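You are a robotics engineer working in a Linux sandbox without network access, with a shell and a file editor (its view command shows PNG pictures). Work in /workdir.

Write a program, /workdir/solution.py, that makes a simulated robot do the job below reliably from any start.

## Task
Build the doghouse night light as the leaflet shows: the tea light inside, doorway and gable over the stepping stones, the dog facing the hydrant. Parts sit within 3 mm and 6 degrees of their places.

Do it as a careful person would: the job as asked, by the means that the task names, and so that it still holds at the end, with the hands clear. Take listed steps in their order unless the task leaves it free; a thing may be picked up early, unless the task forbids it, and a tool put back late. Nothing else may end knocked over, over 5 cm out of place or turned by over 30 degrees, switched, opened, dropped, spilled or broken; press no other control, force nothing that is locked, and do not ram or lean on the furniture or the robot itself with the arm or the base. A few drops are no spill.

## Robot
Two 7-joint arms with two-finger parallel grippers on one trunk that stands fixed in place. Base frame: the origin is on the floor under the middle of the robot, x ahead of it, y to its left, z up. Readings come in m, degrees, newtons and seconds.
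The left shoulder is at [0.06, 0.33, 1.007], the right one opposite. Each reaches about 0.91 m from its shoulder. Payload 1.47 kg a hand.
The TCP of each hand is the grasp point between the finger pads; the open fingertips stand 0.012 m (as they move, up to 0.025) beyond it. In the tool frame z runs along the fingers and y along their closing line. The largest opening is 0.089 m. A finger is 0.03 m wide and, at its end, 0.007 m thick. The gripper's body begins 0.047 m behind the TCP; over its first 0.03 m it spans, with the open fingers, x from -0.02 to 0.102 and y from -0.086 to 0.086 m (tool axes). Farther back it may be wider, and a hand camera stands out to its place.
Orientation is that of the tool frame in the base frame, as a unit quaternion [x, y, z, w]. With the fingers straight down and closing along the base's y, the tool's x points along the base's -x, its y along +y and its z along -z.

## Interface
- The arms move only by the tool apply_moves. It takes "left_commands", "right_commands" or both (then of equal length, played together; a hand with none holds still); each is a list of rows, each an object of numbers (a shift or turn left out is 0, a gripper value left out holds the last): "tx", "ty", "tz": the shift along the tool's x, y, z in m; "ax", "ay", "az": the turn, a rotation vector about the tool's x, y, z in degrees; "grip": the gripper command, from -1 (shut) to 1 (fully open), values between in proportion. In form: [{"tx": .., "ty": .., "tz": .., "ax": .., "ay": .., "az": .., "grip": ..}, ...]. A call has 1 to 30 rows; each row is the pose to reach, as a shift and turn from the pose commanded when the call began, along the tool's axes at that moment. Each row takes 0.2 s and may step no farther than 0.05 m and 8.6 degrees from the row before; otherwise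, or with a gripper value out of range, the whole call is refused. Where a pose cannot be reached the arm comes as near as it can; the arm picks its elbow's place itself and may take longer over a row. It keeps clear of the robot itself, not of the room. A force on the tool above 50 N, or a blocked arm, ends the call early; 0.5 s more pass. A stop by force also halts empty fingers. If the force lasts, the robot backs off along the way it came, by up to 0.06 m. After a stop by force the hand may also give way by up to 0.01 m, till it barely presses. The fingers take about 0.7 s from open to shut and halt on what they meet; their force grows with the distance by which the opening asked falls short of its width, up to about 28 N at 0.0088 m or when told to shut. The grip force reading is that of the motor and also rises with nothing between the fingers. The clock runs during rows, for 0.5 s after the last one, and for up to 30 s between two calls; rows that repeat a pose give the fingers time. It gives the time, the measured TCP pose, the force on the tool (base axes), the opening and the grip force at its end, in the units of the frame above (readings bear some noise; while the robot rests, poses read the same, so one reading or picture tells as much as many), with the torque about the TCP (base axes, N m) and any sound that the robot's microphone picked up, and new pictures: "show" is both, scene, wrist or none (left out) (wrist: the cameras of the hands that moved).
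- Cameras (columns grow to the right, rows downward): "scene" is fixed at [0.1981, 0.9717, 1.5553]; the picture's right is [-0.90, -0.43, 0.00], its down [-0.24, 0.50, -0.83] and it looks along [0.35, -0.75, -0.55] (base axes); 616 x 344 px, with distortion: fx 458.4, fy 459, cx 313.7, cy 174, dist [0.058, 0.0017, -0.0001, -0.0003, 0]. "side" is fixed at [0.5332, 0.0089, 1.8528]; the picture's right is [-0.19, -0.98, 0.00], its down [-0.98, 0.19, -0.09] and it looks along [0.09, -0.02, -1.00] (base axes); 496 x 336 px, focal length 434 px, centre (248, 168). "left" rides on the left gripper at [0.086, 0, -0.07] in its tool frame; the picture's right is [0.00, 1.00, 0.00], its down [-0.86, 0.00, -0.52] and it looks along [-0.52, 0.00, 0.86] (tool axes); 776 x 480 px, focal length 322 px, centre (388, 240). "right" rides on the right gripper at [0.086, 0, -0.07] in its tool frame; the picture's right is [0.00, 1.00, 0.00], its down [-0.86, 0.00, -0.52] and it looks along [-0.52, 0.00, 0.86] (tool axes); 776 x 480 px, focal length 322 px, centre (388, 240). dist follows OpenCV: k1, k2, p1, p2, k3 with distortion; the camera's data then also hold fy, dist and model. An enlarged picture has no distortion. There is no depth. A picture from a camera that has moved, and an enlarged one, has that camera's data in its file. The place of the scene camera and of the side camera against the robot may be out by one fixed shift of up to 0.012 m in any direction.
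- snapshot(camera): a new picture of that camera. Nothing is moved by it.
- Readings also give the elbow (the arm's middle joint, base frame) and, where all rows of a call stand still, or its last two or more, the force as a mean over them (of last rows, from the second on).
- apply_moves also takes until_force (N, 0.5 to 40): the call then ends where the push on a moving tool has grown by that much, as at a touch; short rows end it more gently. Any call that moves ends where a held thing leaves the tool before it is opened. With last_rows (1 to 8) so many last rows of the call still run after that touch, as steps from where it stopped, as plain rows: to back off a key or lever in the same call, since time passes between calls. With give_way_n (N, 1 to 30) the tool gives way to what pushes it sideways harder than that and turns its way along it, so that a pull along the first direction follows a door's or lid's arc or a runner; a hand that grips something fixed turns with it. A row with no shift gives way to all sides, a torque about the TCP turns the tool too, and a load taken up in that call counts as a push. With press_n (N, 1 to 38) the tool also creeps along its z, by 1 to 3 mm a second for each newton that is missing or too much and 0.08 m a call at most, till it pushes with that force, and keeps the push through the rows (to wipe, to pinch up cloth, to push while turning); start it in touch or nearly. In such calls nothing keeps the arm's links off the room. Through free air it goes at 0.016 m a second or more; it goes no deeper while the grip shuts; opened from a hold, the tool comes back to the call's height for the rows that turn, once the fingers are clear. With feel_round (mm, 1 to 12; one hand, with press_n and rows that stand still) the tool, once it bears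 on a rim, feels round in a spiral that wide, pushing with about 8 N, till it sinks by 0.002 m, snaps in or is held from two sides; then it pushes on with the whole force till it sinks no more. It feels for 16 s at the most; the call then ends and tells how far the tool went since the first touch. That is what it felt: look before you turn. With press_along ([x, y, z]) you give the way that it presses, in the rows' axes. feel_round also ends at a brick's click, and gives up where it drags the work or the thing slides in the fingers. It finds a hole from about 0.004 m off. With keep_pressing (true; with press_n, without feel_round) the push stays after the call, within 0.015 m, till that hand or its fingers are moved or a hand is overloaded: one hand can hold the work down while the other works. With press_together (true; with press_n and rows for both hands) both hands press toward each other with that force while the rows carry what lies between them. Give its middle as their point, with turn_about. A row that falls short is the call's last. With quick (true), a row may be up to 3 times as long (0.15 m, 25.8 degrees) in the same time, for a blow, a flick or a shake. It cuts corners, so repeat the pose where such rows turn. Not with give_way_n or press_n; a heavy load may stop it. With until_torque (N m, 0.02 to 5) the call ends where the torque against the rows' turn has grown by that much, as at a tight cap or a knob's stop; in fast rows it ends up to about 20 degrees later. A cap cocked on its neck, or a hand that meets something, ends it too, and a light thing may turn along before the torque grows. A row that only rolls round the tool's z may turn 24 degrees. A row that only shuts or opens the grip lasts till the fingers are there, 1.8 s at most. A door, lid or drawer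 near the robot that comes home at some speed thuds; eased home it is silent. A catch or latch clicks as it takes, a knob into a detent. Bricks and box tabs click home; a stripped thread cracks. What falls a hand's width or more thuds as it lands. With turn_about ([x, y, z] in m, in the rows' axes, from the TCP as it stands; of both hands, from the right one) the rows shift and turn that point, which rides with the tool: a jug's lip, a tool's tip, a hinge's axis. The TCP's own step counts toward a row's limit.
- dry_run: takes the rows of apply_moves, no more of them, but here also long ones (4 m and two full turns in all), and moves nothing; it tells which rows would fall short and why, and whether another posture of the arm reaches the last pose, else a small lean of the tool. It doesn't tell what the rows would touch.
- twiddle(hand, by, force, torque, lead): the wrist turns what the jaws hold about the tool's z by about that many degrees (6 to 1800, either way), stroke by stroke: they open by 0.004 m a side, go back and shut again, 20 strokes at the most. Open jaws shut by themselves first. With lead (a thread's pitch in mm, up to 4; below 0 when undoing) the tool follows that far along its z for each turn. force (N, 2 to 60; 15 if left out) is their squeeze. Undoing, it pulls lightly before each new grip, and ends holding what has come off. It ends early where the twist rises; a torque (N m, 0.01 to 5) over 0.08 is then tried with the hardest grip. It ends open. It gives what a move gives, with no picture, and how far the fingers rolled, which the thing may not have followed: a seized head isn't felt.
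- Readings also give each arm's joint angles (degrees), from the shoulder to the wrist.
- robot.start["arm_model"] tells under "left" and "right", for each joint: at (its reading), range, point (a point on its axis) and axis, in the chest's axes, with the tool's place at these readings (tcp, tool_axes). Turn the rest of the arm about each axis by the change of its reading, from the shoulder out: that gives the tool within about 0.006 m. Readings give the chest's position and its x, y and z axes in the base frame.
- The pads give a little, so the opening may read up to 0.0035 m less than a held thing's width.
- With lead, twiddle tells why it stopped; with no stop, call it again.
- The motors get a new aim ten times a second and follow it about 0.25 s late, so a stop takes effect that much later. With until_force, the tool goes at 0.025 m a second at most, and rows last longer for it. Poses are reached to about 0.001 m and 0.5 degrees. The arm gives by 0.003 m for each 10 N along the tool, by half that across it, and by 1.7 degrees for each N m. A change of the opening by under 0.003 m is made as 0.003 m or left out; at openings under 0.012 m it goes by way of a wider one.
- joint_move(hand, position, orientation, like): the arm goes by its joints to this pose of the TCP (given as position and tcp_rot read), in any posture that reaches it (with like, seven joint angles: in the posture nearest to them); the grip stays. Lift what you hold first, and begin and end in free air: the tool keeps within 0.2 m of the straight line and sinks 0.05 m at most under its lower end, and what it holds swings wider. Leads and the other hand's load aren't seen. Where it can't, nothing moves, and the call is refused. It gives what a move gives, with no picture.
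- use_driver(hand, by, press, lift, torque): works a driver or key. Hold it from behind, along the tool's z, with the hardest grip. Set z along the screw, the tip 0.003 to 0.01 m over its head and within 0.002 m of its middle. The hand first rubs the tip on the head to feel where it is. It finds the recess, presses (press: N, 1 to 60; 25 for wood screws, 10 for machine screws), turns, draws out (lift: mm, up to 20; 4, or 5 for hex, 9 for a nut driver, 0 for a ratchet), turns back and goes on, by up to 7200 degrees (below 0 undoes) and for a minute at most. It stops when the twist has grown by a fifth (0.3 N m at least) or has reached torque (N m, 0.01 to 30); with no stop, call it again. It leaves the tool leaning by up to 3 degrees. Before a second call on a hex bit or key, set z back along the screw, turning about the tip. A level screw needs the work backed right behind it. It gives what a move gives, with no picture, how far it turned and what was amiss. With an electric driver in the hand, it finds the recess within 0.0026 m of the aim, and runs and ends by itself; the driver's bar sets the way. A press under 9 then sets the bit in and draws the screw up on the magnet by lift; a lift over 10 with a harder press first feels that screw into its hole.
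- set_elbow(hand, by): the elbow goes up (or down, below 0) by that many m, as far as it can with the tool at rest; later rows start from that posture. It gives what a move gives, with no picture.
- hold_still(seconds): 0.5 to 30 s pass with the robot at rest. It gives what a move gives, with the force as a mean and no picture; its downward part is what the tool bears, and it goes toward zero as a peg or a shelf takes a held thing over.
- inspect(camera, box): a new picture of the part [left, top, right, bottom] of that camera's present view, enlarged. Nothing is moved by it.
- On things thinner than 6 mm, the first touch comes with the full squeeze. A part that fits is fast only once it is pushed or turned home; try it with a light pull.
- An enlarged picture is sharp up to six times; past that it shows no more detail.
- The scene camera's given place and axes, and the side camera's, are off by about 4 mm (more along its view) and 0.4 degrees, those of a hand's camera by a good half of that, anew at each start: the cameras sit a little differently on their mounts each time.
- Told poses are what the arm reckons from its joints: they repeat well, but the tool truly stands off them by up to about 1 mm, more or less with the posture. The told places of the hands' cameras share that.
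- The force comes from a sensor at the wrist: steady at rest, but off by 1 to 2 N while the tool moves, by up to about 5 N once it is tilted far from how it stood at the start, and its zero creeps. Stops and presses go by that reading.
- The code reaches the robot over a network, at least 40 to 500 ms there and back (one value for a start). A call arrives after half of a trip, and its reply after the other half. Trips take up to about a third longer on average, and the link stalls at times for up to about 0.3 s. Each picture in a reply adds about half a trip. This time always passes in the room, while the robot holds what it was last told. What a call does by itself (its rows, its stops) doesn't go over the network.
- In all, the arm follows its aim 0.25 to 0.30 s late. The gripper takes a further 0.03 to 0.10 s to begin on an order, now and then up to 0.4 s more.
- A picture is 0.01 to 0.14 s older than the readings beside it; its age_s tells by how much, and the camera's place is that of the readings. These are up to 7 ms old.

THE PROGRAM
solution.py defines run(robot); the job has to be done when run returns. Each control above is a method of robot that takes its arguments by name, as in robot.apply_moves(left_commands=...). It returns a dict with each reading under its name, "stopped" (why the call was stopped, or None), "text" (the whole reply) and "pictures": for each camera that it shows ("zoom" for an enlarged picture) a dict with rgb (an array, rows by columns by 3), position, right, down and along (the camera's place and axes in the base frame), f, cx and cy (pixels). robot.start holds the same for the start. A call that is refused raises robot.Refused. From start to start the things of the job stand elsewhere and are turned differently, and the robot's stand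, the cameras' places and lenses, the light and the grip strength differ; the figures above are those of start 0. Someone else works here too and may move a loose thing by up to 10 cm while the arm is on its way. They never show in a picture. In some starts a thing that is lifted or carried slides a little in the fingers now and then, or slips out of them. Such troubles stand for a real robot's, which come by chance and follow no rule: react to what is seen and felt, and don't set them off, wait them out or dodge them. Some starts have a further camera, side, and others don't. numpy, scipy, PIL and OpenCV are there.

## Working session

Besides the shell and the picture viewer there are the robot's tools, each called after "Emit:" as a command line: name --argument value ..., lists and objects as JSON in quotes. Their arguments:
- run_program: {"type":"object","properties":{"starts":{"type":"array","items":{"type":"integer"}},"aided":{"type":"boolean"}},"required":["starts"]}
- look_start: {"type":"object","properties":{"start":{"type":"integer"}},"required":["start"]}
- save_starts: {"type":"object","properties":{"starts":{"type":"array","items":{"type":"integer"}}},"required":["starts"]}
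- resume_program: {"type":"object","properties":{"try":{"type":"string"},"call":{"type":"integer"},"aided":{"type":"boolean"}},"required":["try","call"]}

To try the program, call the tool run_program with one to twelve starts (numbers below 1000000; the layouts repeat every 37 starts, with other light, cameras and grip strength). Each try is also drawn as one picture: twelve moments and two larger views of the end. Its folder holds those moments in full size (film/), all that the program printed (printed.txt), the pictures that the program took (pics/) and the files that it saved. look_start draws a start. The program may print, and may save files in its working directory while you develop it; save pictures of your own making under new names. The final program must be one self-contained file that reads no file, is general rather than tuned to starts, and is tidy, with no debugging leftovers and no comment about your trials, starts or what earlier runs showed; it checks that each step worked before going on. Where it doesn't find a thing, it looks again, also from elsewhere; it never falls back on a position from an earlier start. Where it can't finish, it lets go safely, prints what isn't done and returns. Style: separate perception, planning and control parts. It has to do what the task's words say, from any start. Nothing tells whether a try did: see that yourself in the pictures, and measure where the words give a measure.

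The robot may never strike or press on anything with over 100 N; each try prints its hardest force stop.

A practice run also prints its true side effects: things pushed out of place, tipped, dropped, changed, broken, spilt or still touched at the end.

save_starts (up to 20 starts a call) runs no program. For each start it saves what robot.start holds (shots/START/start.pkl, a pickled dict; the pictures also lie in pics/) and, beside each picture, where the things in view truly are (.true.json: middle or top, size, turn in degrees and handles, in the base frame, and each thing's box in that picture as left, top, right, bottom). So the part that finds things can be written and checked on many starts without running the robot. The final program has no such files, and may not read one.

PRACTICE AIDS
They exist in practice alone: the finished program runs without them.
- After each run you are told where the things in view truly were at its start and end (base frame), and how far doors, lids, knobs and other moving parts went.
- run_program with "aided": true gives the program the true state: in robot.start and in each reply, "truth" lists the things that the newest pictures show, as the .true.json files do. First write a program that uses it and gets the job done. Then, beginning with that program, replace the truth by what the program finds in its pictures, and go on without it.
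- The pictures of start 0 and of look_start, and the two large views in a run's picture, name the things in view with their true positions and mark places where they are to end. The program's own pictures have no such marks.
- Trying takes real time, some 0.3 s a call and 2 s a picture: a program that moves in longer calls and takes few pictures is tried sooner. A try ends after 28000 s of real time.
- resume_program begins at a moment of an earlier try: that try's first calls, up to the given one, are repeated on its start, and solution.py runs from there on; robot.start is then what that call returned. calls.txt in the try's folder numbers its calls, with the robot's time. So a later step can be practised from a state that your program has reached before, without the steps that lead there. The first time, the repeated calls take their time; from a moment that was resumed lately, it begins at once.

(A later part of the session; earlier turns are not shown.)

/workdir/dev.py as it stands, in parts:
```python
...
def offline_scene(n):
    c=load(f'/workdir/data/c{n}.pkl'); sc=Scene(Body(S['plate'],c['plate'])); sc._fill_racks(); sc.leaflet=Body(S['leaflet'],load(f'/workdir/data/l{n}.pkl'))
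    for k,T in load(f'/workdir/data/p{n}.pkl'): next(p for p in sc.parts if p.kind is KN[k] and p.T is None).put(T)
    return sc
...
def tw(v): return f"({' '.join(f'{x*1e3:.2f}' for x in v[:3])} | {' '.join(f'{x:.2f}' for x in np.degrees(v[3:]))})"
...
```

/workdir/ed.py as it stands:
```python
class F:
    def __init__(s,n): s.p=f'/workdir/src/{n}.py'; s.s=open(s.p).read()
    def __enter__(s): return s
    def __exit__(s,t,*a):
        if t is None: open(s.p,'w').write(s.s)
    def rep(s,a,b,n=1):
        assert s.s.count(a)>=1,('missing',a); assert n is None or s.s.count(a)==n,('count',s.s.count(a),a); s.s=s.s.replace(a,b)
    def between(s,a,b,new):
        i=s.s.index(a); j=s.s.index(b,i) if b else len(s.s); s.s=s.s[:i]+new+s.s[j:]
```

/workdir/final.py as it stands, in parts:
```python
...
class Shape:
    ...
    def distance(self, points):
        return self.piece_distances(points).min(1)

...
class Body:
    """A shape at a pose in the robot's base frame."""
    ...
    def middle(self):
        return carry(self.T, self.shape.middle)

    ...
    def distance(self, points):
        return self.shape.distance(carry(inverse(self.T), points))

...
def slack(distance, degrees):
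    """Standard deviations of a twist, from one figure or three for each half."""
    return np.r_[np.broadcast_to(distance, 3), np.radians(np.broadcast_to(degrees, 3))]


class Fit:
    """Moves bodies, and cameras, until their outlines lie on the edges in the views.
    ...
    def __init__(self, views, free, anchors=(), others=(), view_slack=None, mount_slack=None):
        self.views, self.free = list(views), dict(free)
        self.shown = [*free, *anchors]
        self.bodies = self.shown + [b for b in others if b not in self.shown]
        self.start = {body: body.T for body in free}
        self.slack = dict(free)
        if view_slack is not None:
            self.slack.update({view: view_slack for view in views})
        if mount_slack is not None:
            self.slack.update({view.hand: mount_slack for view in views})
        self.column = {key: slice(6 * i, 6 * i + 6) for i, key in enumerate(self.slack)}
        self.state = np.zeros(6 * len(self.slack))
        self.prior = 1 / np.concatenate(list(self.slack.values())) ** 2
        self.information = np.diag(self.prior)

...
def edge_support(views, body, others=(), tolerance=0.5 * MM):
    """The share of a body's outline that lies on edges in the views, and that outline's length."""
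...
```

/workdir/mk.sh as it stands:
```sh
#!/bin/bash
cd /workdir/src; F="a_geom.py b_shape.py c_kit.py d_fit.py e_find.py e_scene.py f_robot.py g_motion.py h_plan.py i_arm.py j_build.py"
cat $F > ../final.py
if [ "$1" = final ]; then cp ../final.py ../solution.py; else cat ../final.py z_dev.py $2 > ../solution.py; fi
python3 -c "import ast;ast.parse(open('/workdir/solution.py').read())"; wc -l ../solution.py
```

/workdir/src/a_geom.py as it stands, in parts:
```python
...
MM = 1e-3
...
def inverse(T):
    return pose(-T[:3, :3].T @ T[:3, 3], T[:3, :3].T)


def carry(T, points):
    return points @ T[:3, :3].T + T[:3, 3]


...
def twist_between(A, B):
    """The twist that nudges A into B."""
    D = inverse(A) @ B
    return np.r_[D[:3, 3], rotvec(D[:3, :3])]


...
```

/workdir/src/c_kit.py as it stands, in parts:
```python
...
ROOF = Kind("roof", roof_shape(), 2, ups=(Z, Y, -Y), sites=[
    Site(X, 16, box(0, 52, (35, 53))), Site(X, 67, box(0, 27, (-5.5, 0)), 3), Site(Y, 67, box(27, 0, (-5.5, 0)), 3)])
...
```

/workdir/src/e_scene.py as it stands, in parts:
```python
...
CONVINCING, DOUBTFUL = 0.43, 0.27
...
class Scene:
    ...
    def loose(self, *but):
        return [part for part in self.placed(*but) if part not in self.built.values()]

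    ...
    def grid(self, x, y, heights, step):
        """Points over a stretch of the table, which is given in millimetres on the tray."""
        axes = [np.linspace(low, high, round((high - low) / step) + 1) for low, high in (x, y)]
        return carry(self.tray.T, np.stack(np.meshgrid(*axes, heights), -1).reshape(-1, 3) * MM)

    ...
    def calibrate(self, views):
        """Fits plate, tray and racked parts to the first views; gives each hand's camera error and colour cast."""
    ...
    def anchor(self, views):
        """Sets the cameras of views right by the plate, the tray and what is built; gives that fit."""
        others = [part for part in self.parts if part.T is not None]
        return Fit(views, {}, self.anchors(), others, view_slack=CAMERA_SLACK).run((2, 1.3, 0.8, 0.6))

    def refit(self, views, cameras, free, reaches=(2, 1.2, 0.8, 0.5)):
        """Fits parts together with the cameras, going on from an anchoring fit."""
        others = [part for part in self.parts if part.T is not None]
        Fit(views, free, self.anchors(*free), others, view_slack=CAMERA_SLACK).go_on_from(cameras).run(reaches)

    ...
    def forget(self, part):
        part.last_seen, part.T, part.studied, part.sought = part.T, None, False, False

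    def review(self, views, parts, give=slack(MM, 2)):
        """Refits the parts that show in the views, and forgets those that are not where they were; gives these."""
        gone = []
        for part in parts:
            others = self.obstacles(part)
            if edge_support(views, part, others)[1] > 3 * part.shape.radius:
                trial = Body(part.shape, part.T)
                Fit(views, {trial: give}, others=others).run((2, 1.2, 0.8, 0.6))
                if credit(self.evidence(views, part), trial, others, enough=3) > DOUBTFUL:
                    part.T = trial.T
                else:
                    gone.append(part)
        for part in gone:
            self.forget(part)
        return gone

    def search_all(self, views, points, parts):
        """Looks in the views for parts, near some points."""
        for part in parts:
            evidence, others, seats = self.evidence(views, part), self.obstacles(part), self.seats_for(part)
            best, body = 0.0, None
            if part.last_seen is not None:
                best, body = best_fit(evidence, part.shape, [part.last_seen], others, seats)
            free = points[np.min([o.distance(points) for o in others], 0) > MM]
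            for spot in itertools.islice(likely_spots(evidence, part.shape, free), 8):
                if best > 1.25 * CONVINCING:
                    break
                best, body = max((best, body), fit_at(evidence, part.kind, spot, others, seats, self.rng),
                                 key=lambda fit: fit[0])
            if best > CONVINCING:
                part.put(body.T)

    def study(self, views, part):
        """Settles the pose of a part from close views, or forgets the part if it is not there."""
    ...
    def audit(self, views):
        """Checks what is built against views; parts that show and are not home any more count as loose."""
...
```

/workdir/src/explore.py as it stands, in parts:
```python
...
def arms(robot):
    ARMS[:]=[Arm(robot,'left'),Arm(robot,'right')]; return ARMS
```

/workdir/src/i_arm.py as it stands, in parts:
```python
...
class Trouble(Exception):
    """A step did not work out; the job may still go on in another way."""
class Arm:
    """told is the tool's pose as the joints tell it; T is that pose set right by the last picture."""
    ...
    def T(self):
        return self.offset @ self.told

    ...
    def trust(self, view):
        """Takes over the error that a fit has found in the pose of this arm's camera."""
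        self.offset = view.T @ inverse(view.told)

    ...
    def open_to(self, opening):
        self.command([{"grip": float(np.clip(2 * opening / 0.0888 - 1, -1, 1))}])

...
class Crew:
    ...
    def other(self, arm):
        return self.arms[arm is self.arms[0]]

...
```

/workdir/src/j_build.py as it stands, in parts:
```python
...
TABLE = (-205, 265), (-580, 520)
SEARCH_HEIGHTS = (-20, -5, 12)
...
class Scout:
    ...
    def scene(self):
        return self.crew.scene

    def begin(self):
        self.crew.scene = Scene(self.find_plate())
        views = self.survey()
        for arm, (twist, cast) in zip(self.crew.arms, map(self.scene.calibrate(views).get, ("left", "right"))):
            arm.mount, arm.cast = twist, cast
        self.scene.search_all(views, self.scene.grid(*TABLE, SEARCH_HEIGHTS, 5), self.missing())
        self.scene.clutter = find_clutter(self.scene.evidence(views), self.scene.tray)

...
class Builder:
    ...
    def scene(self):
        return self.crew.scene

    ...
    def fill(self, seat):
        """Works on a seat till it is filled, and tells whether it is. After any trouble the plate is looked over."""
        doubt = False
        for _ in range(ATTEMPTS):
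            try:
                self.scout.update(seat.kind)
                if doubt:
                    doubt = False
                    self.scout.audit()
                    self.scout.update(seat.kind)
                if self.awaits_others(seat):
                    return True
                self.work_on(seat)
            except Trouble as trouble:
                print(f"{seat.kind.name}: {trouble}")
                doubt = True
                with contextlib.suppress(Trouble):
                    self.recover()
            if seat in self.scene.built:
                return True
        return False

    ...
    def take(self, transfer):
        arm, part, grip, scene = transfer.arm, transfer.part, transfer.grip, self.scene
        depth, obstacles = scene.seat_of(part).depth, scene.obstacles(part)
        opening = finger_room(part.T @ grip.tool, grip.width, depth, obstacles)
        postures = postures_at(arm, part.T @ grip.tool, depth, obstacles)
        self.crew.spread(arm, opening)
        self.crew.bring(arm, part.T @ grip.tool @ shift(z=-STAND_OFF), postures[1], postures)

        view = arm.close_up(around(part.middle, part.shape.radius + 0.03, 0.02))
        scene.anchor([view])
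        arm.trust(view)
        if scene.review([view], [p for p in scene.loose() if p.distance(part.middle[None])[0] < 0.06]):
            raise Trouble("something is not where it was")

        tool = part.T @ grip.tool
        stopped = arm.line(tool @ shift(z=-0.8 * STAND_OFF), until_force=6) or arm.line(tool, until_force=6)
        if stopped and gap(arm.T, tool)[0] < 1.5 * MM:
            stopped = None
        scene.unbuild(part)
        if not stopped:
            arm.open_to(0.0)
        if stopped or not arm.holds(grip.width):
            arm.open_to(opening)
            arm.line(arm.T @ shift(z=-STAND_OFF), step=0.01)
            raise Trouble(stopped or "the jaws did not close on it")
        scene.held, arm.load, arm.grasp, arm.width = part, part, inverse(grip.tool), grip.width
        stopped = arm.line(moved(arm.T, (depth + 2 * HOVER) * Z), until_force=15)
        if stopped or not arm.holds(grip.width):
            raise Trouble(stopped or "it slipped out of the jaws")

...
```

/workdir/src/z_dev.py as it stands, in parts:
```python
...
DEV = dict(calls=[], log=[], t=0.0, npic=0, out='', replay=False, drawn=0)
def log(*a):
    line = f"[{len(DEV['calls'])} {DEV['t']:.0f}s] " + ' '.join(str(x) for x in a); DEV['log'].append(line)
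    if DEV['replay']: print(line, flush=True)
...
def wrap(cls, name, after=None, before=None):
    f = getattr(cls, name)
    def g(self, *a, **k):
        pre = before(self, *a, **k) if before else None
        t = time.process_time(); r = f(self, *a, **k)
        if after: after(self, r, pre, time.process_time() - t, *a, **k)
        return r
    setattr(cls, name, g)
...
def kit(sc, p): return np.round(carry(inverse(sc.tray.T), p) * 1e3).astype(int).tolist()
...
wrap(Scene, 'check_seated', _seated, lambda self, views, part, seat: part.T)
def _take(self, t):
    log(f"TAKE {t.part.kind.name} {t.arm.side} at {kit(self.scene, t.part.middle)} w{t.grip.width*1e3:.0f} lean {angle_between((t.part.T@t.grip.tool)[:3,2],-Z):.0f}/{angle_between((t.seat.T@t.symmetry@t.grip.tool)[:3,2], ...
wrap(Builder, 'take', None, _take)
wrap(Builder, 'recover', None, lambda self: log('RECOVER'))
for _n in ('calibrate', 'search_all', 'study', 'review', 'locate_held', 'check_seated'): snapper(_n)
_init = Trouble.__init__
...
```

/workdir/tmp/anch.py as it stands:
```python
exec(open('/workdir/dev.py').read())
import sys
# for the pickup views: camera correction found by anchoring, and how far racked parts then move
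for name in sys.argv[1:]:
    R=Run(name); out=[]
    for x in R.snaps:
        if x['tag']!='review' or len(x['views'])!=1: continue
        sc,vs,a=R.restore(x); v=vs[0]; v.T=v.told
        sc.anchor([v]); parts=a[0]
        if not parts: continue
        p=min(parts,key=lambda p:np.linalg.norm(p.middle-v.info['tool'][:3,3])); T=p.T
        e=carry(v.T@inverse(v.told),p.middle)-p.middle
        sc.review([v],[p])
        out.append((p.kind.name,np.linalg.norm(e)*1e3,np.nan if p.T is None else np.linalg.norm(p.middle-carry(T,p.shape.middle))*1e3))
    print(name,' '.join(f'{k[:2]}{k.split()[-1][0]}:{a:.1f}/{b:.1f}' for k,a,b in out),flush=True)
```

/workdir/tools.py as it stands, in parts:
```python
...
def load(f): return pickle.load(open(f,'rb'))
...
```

```bash
cd /workdir && export OMP_NUM_THREADS=1 && python3 - <<'E'
from ed import F
with F('e_scene') as f:
    f.rep("if edge_support(views, part, others)[1] > 3 * part.shape.radius:\n                trial = Body(part.shape, part.T)\n                Fit(views, {trial: give}","if edge_support(views, part, others)[1] > 1.8 * part.shape.radius:\n                trial = Body(part.shape, part.T)\n                Fit(views, {trial: give}")
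    f.rep("trial, others, enough=3) > DOUBTFUL:\n                    part.T = trial.T","trial, others, enough=2) > DOUBTFUL:\n                    part.T = trial.T")
    f.rep('''    def search_all(self, views, points, parts):''','''    def confirm(self, view, part):
        """Fits a camera together with a part and its neighbours; tells whether all are still where they were."""
        nearby = [other for other in self.loose() if other.distance(part.middle[None])[0] < 0.06]
        self.refit([view], self.anchor([view]), dict.fromkeys({part, *nearby}, slack(0.5 * MM, 0.7)))
        return not self.review([view], nearby)

    def search_all(self, views, points, parts):''')
    f.rep("dict.fromkeys({part, *nearby}, slack","dict.fromkeys([part, *nearby], slack")
with F('j_build') as f:
    f.rep('''        scene.anchor([view])
        arm.trust(view)
        if scene.review([view], [p for p in scene.loose() if p.distance(part.middle[None])[0] < 0.06]):
            raise Trouble("something is not where it was")
''','''        if not scene.confirm(view, part):
            raise Trouble("something is not where it was")
        arm.trust(view)
''')
s=open('tmp/anch.py').read()
s=s.replace("sc.anchor([v]); parts=a[0]","parts=a[0]").replace('''        e=carry(v.T@inverse(v.told),p.middle)-p.middle
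        sc.review([v],[p])
''','''        ok=sc.confirm(v,p); m=carry(T,p.shape.middle); e=carry(v.T@inverse(v.told),m)-m
        if not ok: print('NOT OK',x['call'])
''')
open('tmp/anch2.py','w').write(s)
E
python3 tmp/anch2.py 014_start0 014_start2 014_start6 014_start15 014_start1 014_start3 014_start4 014_start25
```

```text
014_start0 tel:0.7/0.7 hop:0.2/0.2 hop:0.6/0.7 hop:0.3/0.4 hop:0.2/0.7 wiw:2.0/0.6 wiw:2.0/0.8 wiw:1.9/0.3 dow:2.1/0.2 fep:0.4/0.2 fep:3.3/1.6 pif:0.4/0.4 pif:1.7/0.3 pif:1.8/0.3 ror:0.4/0.2 bos:1.6/1.1 bos:2.2/0.4 bos:0.9/0.9 trt:0.9/1.1 dod:1.8/0.8 hyh:0.6/0.1
014_start2 tel:2.1/1.0 hop:1.9/1.1 hop:2.0/0.7 hop:1.9/1.4 hop:2.2/1.0 wiw:0.8/1.0 wiw:0.9/1.2 wiw:0.7/1.1 dow:1.1/0.3 fep:0.6/0.6 fep:1.5/1.2 pif:1.3/0.5 pif:0.7/0.2 pif:1.2/0.4 ror:1.7/0.9 bos:0.8/0.9 trt:1.6/1.2 dod:0.8/0.6 dod:0.6/0.4 hyh:1.7/0.4
014_start6 tel:0.9/1.6 hop:1.5/0.9 hop:1.2/0.8 hop:1.5/1.2 hop:1.5/1.4 wiw:0.9/0.1 wiw:1.2/0.4 wiw:1.8/0.9 dow:2.4/0.3 fep:0.5/0.3 fep:1.5/1.4 pif:1.7/0.4 pif:1.7/0.2 pif:1.8/0.2 ror:0.7/0.7 bos:1.8/0.8 trt:0.5/1.0 dod:1.0/0.9 hyh:1.8/0.4
014_start15 tel:1.5/1.7 hop:1.5/1.4 hop:1.8/0.8 hop:1.7/1.5 hop:1.8/1.4 wiw:1.1/0.2 wiw:1.3/0.3 wiw:1.4/0.7 dow:2.5/0.2 fep:4.1/2.1 fep:1.6/1.8 fep:1.4/0.2 pif:2.2/0.4 pif:2.0/0.3 pif:1.9/0.3 ror:1.9/0.4 bos:1.9/0.9 trt:1.5/2.2 dod:0.6/1.0 hyh:1.9/0.4
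014_start1 tel:1.0/1.2 hop:1.2/0.8 hop:1.5/0.3 hop:0.7/0.5 hop:0.9/0.7 wiw:1.0/0.1 wiw:0.9/0.2 wiw:1.3/1.0 dow:1.3/0.1 fep:0.6/0.6 fep:1.3/0.9 pif:1.5/0.2 pif:1.4/0.2 pif:1.4/0.3 pif:1.8/0.2 ror:0.8/0.9 bos:1.8/0.9 trt:1.1/2.5 dod:1.6/1.4 hyh:1.4/0.2
014_start3 tel:1.1/0.6 hop:1.0/1.2 hop:0.8/0.7 hop:1.0/0.3 hop:1.0/0.8 wiw:0.5/0.8 wiw:0.5/0.8 wiw:0.3/1.0 dow:0.4/0.3 fep:1.2/0.6 fep:1.2/0.7 pif:1.9/0.3 pif:0.1/0.2 pif:0.4/0.2 pif:0.8/0.3
014_start4 tel:1.3/1.4 hop:0.5/1.0 hop:0.3/0.9 hop:0.6/0.6 hop:0.3/0.9 hop:0.5/0.9 wiw:0.8/0.3 wiw:0.9/0.3 wiw:2.2/1.1 wiw:1.9/1.0 dow:2.4/0.1 fep:1.2/1.1 fep:0.5/0.2 pif:0.9/0.3 pif:2.1/0.3 pif:2.3/0.3 ror:0.4/0.3 ror:0.6/0.4 bos:2.0/1.0 trt:0.3/2.0 dod:0.5/1.2 hyh:0.4/0.4
014_start25 tel:2.4/0.8 tel:3.4/2.1 hop:3.0/1.5 hop:2.8/0.9 hop:3.1/1.3 hop:3.1/0.9 wiw:1.2/3.2 wiw:0.4/4.1 wiw:1.6/1.0 dow:6.4/0.5 fep:2.1/1.6 fep:1.2/1.0 pif:2.1/1.0 pif:5.7/1.5 pif:1.2/1.7 pif:1.2/1.4 ror:3.2/1.1 bos:4.0/2.0 trt:2.7/0.4 trt:2.1/0.5 trt:1.9/1.5 trt:1.5/0.9 trt:1.1/0.7 trt:2.2/0.8 dod:5.1/2.0 dod:4.8/1.9 dod:2.7/2.2 dod:3.4/1.1 hyh:2.8/0.2
```

```bash
cd /workdir && grep -h -B3 "TROUBLE" runs/01[34]*/log.txt | sed -e 's/the force on the tool.*//' -e 's/cams.*//' | grep -E "TROUBLE|cmd" | cut -c1-210 | head -70
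```

```text
[62 193s] TROUBLE something is not where it was
[310 763s]    cmd left 1 {} open 5.3 gf 21.1 F [ 1.2 -0.2  1.3] None
[311 765s]    cmd left 10 {'until_force': 15} False F [-0.6  0.2  0.8] stopped in row 7 (left hand): the held thing left the tool; the commanded pose is now the measured one
[311 765s] TROUBLE stopped in row 7 (left hand): the held thing left the tool; the commanded pose is now the measured one
[425 1030s]    cmd right 13 {'until_force': 4.0} False F [0.1 0.4 0.5] stopped in row 13 (right hand): 
[426 1032s]    cmd right 1 {} open 28.1 gf 0.1 F [0.4 0.3 0.2] None
[429 1034s] TROUBLE it does not sit right
[494 1210s] TROUBLE no way to get one to its place
[584 1459s] TROUBLE no way to get one to its place
[677 1724s] TROUBLE no way to get one to its place
[767 1971s] TROUBLE no way to get one to its place
[862 2243s] TROUBLE no way to get one to its place
[952 2496s] TROUBLE no way to get one to its place
[1045 2758s] TROUBLE no way to get one to its place
[1135 3014s] TROUBLE no way to get one to its place
[1228 3284s] TROUBLE no way to get one to its place
[346 894s] TROUBLE no room for the fingers with this hold
[384 1002s] TROUBLE none is in sight
[250 602s]    cmd left 1 {} open 5.3 gf 21.5 F [ 2.1 -0.3  1.1] None
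[251 604s]    cmd left 10 {'until_force': 15} False F [-0.6 -0.1  0.3] stopped in row 10 (left hand): the held thing left the tool; the commanded pose is now the measured one
[251 604s] TROUBLE stopped in row 10 (left hand): the held thing left the tool; the commanded pose is now the measured one
[87 265s]    cmd right 1 {} open 36.7 gf 28.0 F [ 0.4 -0.1  0.4] None
[90 273s] TROUBLE no room for the fingers with this hold
[378 887s]    cmd left 1 {} open 4.8 gf 26.4 F [ 0.1 -1.1  0.1] None
[380 894s]    cmd right 22 {} False F [-0.1 -0.7  0. ] stopped in row 16 (left hand): the held thing left the tool; the commanded pose is now the measured one
[381 896s] TROUBLE the right arm was stopped on its way: stopped in row 16 (left hand): the held thing left the tool; the commanded pose is now the measured one
[384 908s] TROUBLE it slipped out of the jaws
[489 1130s]    cmd right 21 {} False F [ 0.4 -0.7 -0.8] stopped in row 9 (right hand): the held thing left the tool; the commanded pose is now the measured one
[490 1132s] TROUBLE the right arm was stopped on its way: stopped in row 9 (right hand): the held thing left the tool; the commanded pose is now the measured one
[518 1195s] TROUBLE no room for the fingers with this hold
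[552 1278s] TROUBLE no room for the fingers with this hold
[577 1338s] TROUBLE no room for the fingers with this hold
[605 1398s] TROUBLE no room for the fingers with this hold
[653 1511s]    cmd left 30 {} False F [-0.7  0.1 -0.5] stopped in row 20 (left hand): the held thing left the tool; the commanded pose is now the measured one
[654 1513s] TROUBLE the left arm was stopped on its way: stopped in row 20 (left hand): the held thing left the tool; the commanded pose is now the measured one
[686 1598s]    cmd left 1 {} open 28.0 gf 0.1 F [-0.8 -0.6  0. ] None
[688 1604s] TROUBLE the left arm was stopped on its way: the arm fell short
[706 1653s]    cmd left 7 {'until_force': 11.0} False F [-0.2 -0.3 -0.1] stopped in row 6 (left hand): 
[710 1660s] TROUBLE no room for the fingers with this hold
[714 1674s] TROUBLE the right arm was stopped on its way: the arm fell short
[737 1731s]    cmd left 13 {'until_force': 5.0} False F [ 0.5 -1.6  0.3] stopped in row 13 (left hand): 
[738 1732s]    cmd left 1 {} open 28.0 gf 0.0 F [ 0.2 -0.8 -0.5] None
[740 1735s] TROUBLE it does not sit right
[752 1768s]    cmd right 1 {} open 0.0 gf 22.7 F [ 0.2 -0.2 -1.4] None
[753 1769s]    cmd right 1 {} open 33.9 gf 0.0 F [ 0.5  0.  -1.4] None
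[754 1771s] TROUBLE the jaws did not close on it
[770 1814s] TROUBLE no way to get one to its place
[776 1834s] TROUBLE no way to get one to its place
[780 1848s] TROUBLE no way to get one to its place
[785 1871s] TROUBLE no way to get one to its place
[789 1885s] TROUBLE no way to get one to its place
[792 1896s] TROUBLE no way to get one to its place
[795 1907s] TROUBLE no way to get one to its place
[276 705s]    cmd left 1 {} open 5.3 gf 26.5 F [ 2.3 -0.2  0.6] None
[277 707s]    cmd left 10 {'until_force': 15} False F [-0.1 -0.4  0.6] stopped in row 7 (left hand): the held thing left the tool; the commanded pose is now the measured one
[277 707s] TROUBLE stopped in row 7 (left hand): the held thing left the tool; the commanded pose is now the measured one
[327 841s]    cmd left 23 {} False F [ 0.  -0.2  0.2] stopped in row 11 (left hand): the held thing left the tool; the commanded pose is now the measured one
[328 843s] TROUBLE the left arm was stopped on its way: stopped in row 11 (left hand): the held thing left the tool; the commanded pose is now the measured one
[339 878s] TROUBLE no way to get one to its place
[344 896s] TROUBLE no way to get one to its place
[348 909s] TROUBLE no way to get one to its place
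[352 923s] TROUBLE no way to get one to its place
[356 936s] TROUBLE no way to get one to its place
[360 948s] TROUBLE no way to get one to its place
[364 961s] TROUBLE no way to get one to its place
[137 363s]    cmd right 6 {'until_force': 8} False F [ 0.3 -0.2  0.6] stopped in row 4 (right hand): 
[137 363s] TROUBLE stopped in row 4 (right hand): 
[142 373s]    cmd right 3 {'until_force': 8} False F [-0.1  0.2  6.6] None
[145 375s]    cmd right 5 {'until_force': 8} False F [ 0.5 -0.1  0.8] stopped in row 4 (right hand): 
[145 375s] TROUBLE stopped in row 4 (right hand): 
```

```bash
cd /workdir && export OMP_NUM_THREADS=1 && python3 - <<'E'
from ed import F
with F('d_fit') as f:
    f.rep("self.prior = 1 / np.concatenate(list(self.slack.values())) ** 2","self.prior = 1 / np.ravel(list(self.slack.values())) ** 2")
with F('j_build') as f:
    f.rep('''        for arm, (twist, cast) in zip(self.crew.arms, map(self.scene.calibrate(views).get, ("left", "right"))):
            arm.mount, arm.cast = twist, cast
''','''        errors = self.scene.calibrate(views)
        for arm in self.crew.arms:
            arm.mount, arm.cast = errors.get(arm.side, (arm.mount, arm.cast))
''')
    f.rep('''and tells whether it is. After any trouble the plate is looked over."""
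        doubt = False
''','''and tells whether it is.

        The plate is looked over after any trouble, and before the roof shuts the house.
        """
        doubt = seat.kind is ROOF
''')
with F('z_dev') as f:
    f.rep("for _n in ('calibrate',","""def _audit(self, r, pre, dt, views):
    gone = [(s.kind.name, kit(self, s.T[:3, 3])) for s in pre if s not in self.built]
    log('AUDIT', len(views), 'of', len(pre), 'unbuilt', gone, f'{dt:.1f}s')
wrap(Scene, 'audit', _audit, lambda self, views: dict(self.built))
wrap(Scene, 'follow_plate', lambda self, r, pre, dt, *a: r and log('PLATE MOVED', tw(twist_between(pre, self.plate.T))), lambda self, *a: self.plate.T)
wrap(Arm, 'raise_elbow', lambda self, r, pre, dt: np.abs(pre - self.q).max() > 0.01 and log('   elbow', self.side, np.degrees(pre).round(), '->', np.degrees(self.q).round()), lambda self: self.q)
wrap(Arm, 'unfold', lambda self, r, pre, dt: log('   unfold', self.side, r, np.degrees(pre).round()), lambda self: self.q)
wrap(Builder, 'set_down', None, lambda self, arm: log('SET DOWN', arm.load.kind.name))
wrap(Scene, 'confirm', lambda self, r, pre, dt, view, part: r and log('  confirm', part.kind.name, tw(twist_between(pre, part.T))), lambda self, view, part: part.T)
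_nt = next_transfer
def next_transfer(scene, arms, parts, seat):
    t = time.process_time(); r = _nt(scene, arms, parts, seat); t = time.process_time() - t
    if t > 8 or r is None:
        log(f'   plan {t:.0f}s', r is not None)
        if r is None: DEV.setdefault('snaps', []).append(dict(tag='plan', call=len(DEV['calls']), args=[], plate=scene.plate.T, tray=scene.tray.T, leaflet=scene.leaflet.T if len(scene.leaflet.shape.colours) == 2 else None, parts=[(p.T, p.studied, p.last_seen) for p in scene.parts], held=None, built={scene.seats.index(s): scene.parts.index(p) for s, p in scene.built.items()}, views=[], clutter=[(c.shape.corners, c.T) for c in scene.clutter]))
    return r
for _n in ('audit', 'calibrate',""")
    f.rep("def _take(self, t):\n    log(","def _take(self, t):\n    DEV['takes'] = DEV.get('takes', 0) + 1\n    log(")
E
cat > src/z_drop.py <<'E'


# ---------------------------------------------------------------- practice only: provoke drops to exercise the recovery
DROP = dict(p=0.3, rng=None, when=None, n=0, most=5)
def _arm_drop(self, t):
    if DROP['rng'] is None: DROP['rng'] = np.random.default_rng(int(abs(self.crew.arms[0].robot.start['pictures']['left']['f']) * 1e4 + abs(self.crew.arms[0].robot.start['left_position'][1]) * 1e4))
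    r = DROP['rng']; DROP['when'] = r.choice(['sweep', 'sweep', 'hover']) if r.random() < DROP['p'] and DROP['n'] < DROP['most'] and DEV.get('takes', 0) > r.integers(0, 8) else None
wrap(Builder, 'take', None, _arm_drop)
def _drop(arm):
    DROP['when'] = None; DROP['n'] += 1; log('DROP', arm.load.kind.name, 'at', (arm.load.middle * 1e3).round())
    arm.open_to(max(arm.width + 14 * MM, 0.02)); arm.open_to(0.0)
    return 'the held thing left the tool (practice)'
_follow = Arm.follow
def _follow_drop(self, poses, **o):
    poses = list(poses)
    if self.load and DROP['when'] == 'sweep' and not o and len(poses) > 8:
        return _follow(self, poses[:DROP['rng'].integers(3, len(poses))]) or _drop(self)
    return _follow(self, poses, **o)
Arm.follow = _follow_drop
wrap(Builder, 'sight', None, lambda self, arm, *a: DROP['when'] == 'hover' and _drop(arm))
E
cat > tmp/empty.py <<'E'
exec(open('/workdir/dev.py').read())
import traceback
for what in ('study','audit','search_all','review','anchor'):
    sc=offline_scene(0); p=sc.loose()[0]
    try:
        {'study':lambda:sc.study([],p),'audit':lambda:sc.audit([]),'search_all':lambda:(sc.forget(p),sc.search_all([],sc.grid(*TABLE,SEARCH_HEIGHTS,5),[p])),'review':lambda:sc.review([],[p]),'anchor':lambda:sc.anchor([])}[what](); print(what,'ok',p.T is None)
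    except Exception: print(what,traceback.format_exc()[-400:])
E
python3 tmp/empty.py; ./mk.sh
```

```text
study ok True
audit ok False
search_all ok True
review ok False
anchor ok False
2696 ../solution.py
```

```bash
cd /workdir && ./mk.sh dev z_drop.py
```

```text
2716 ../solution.py
```

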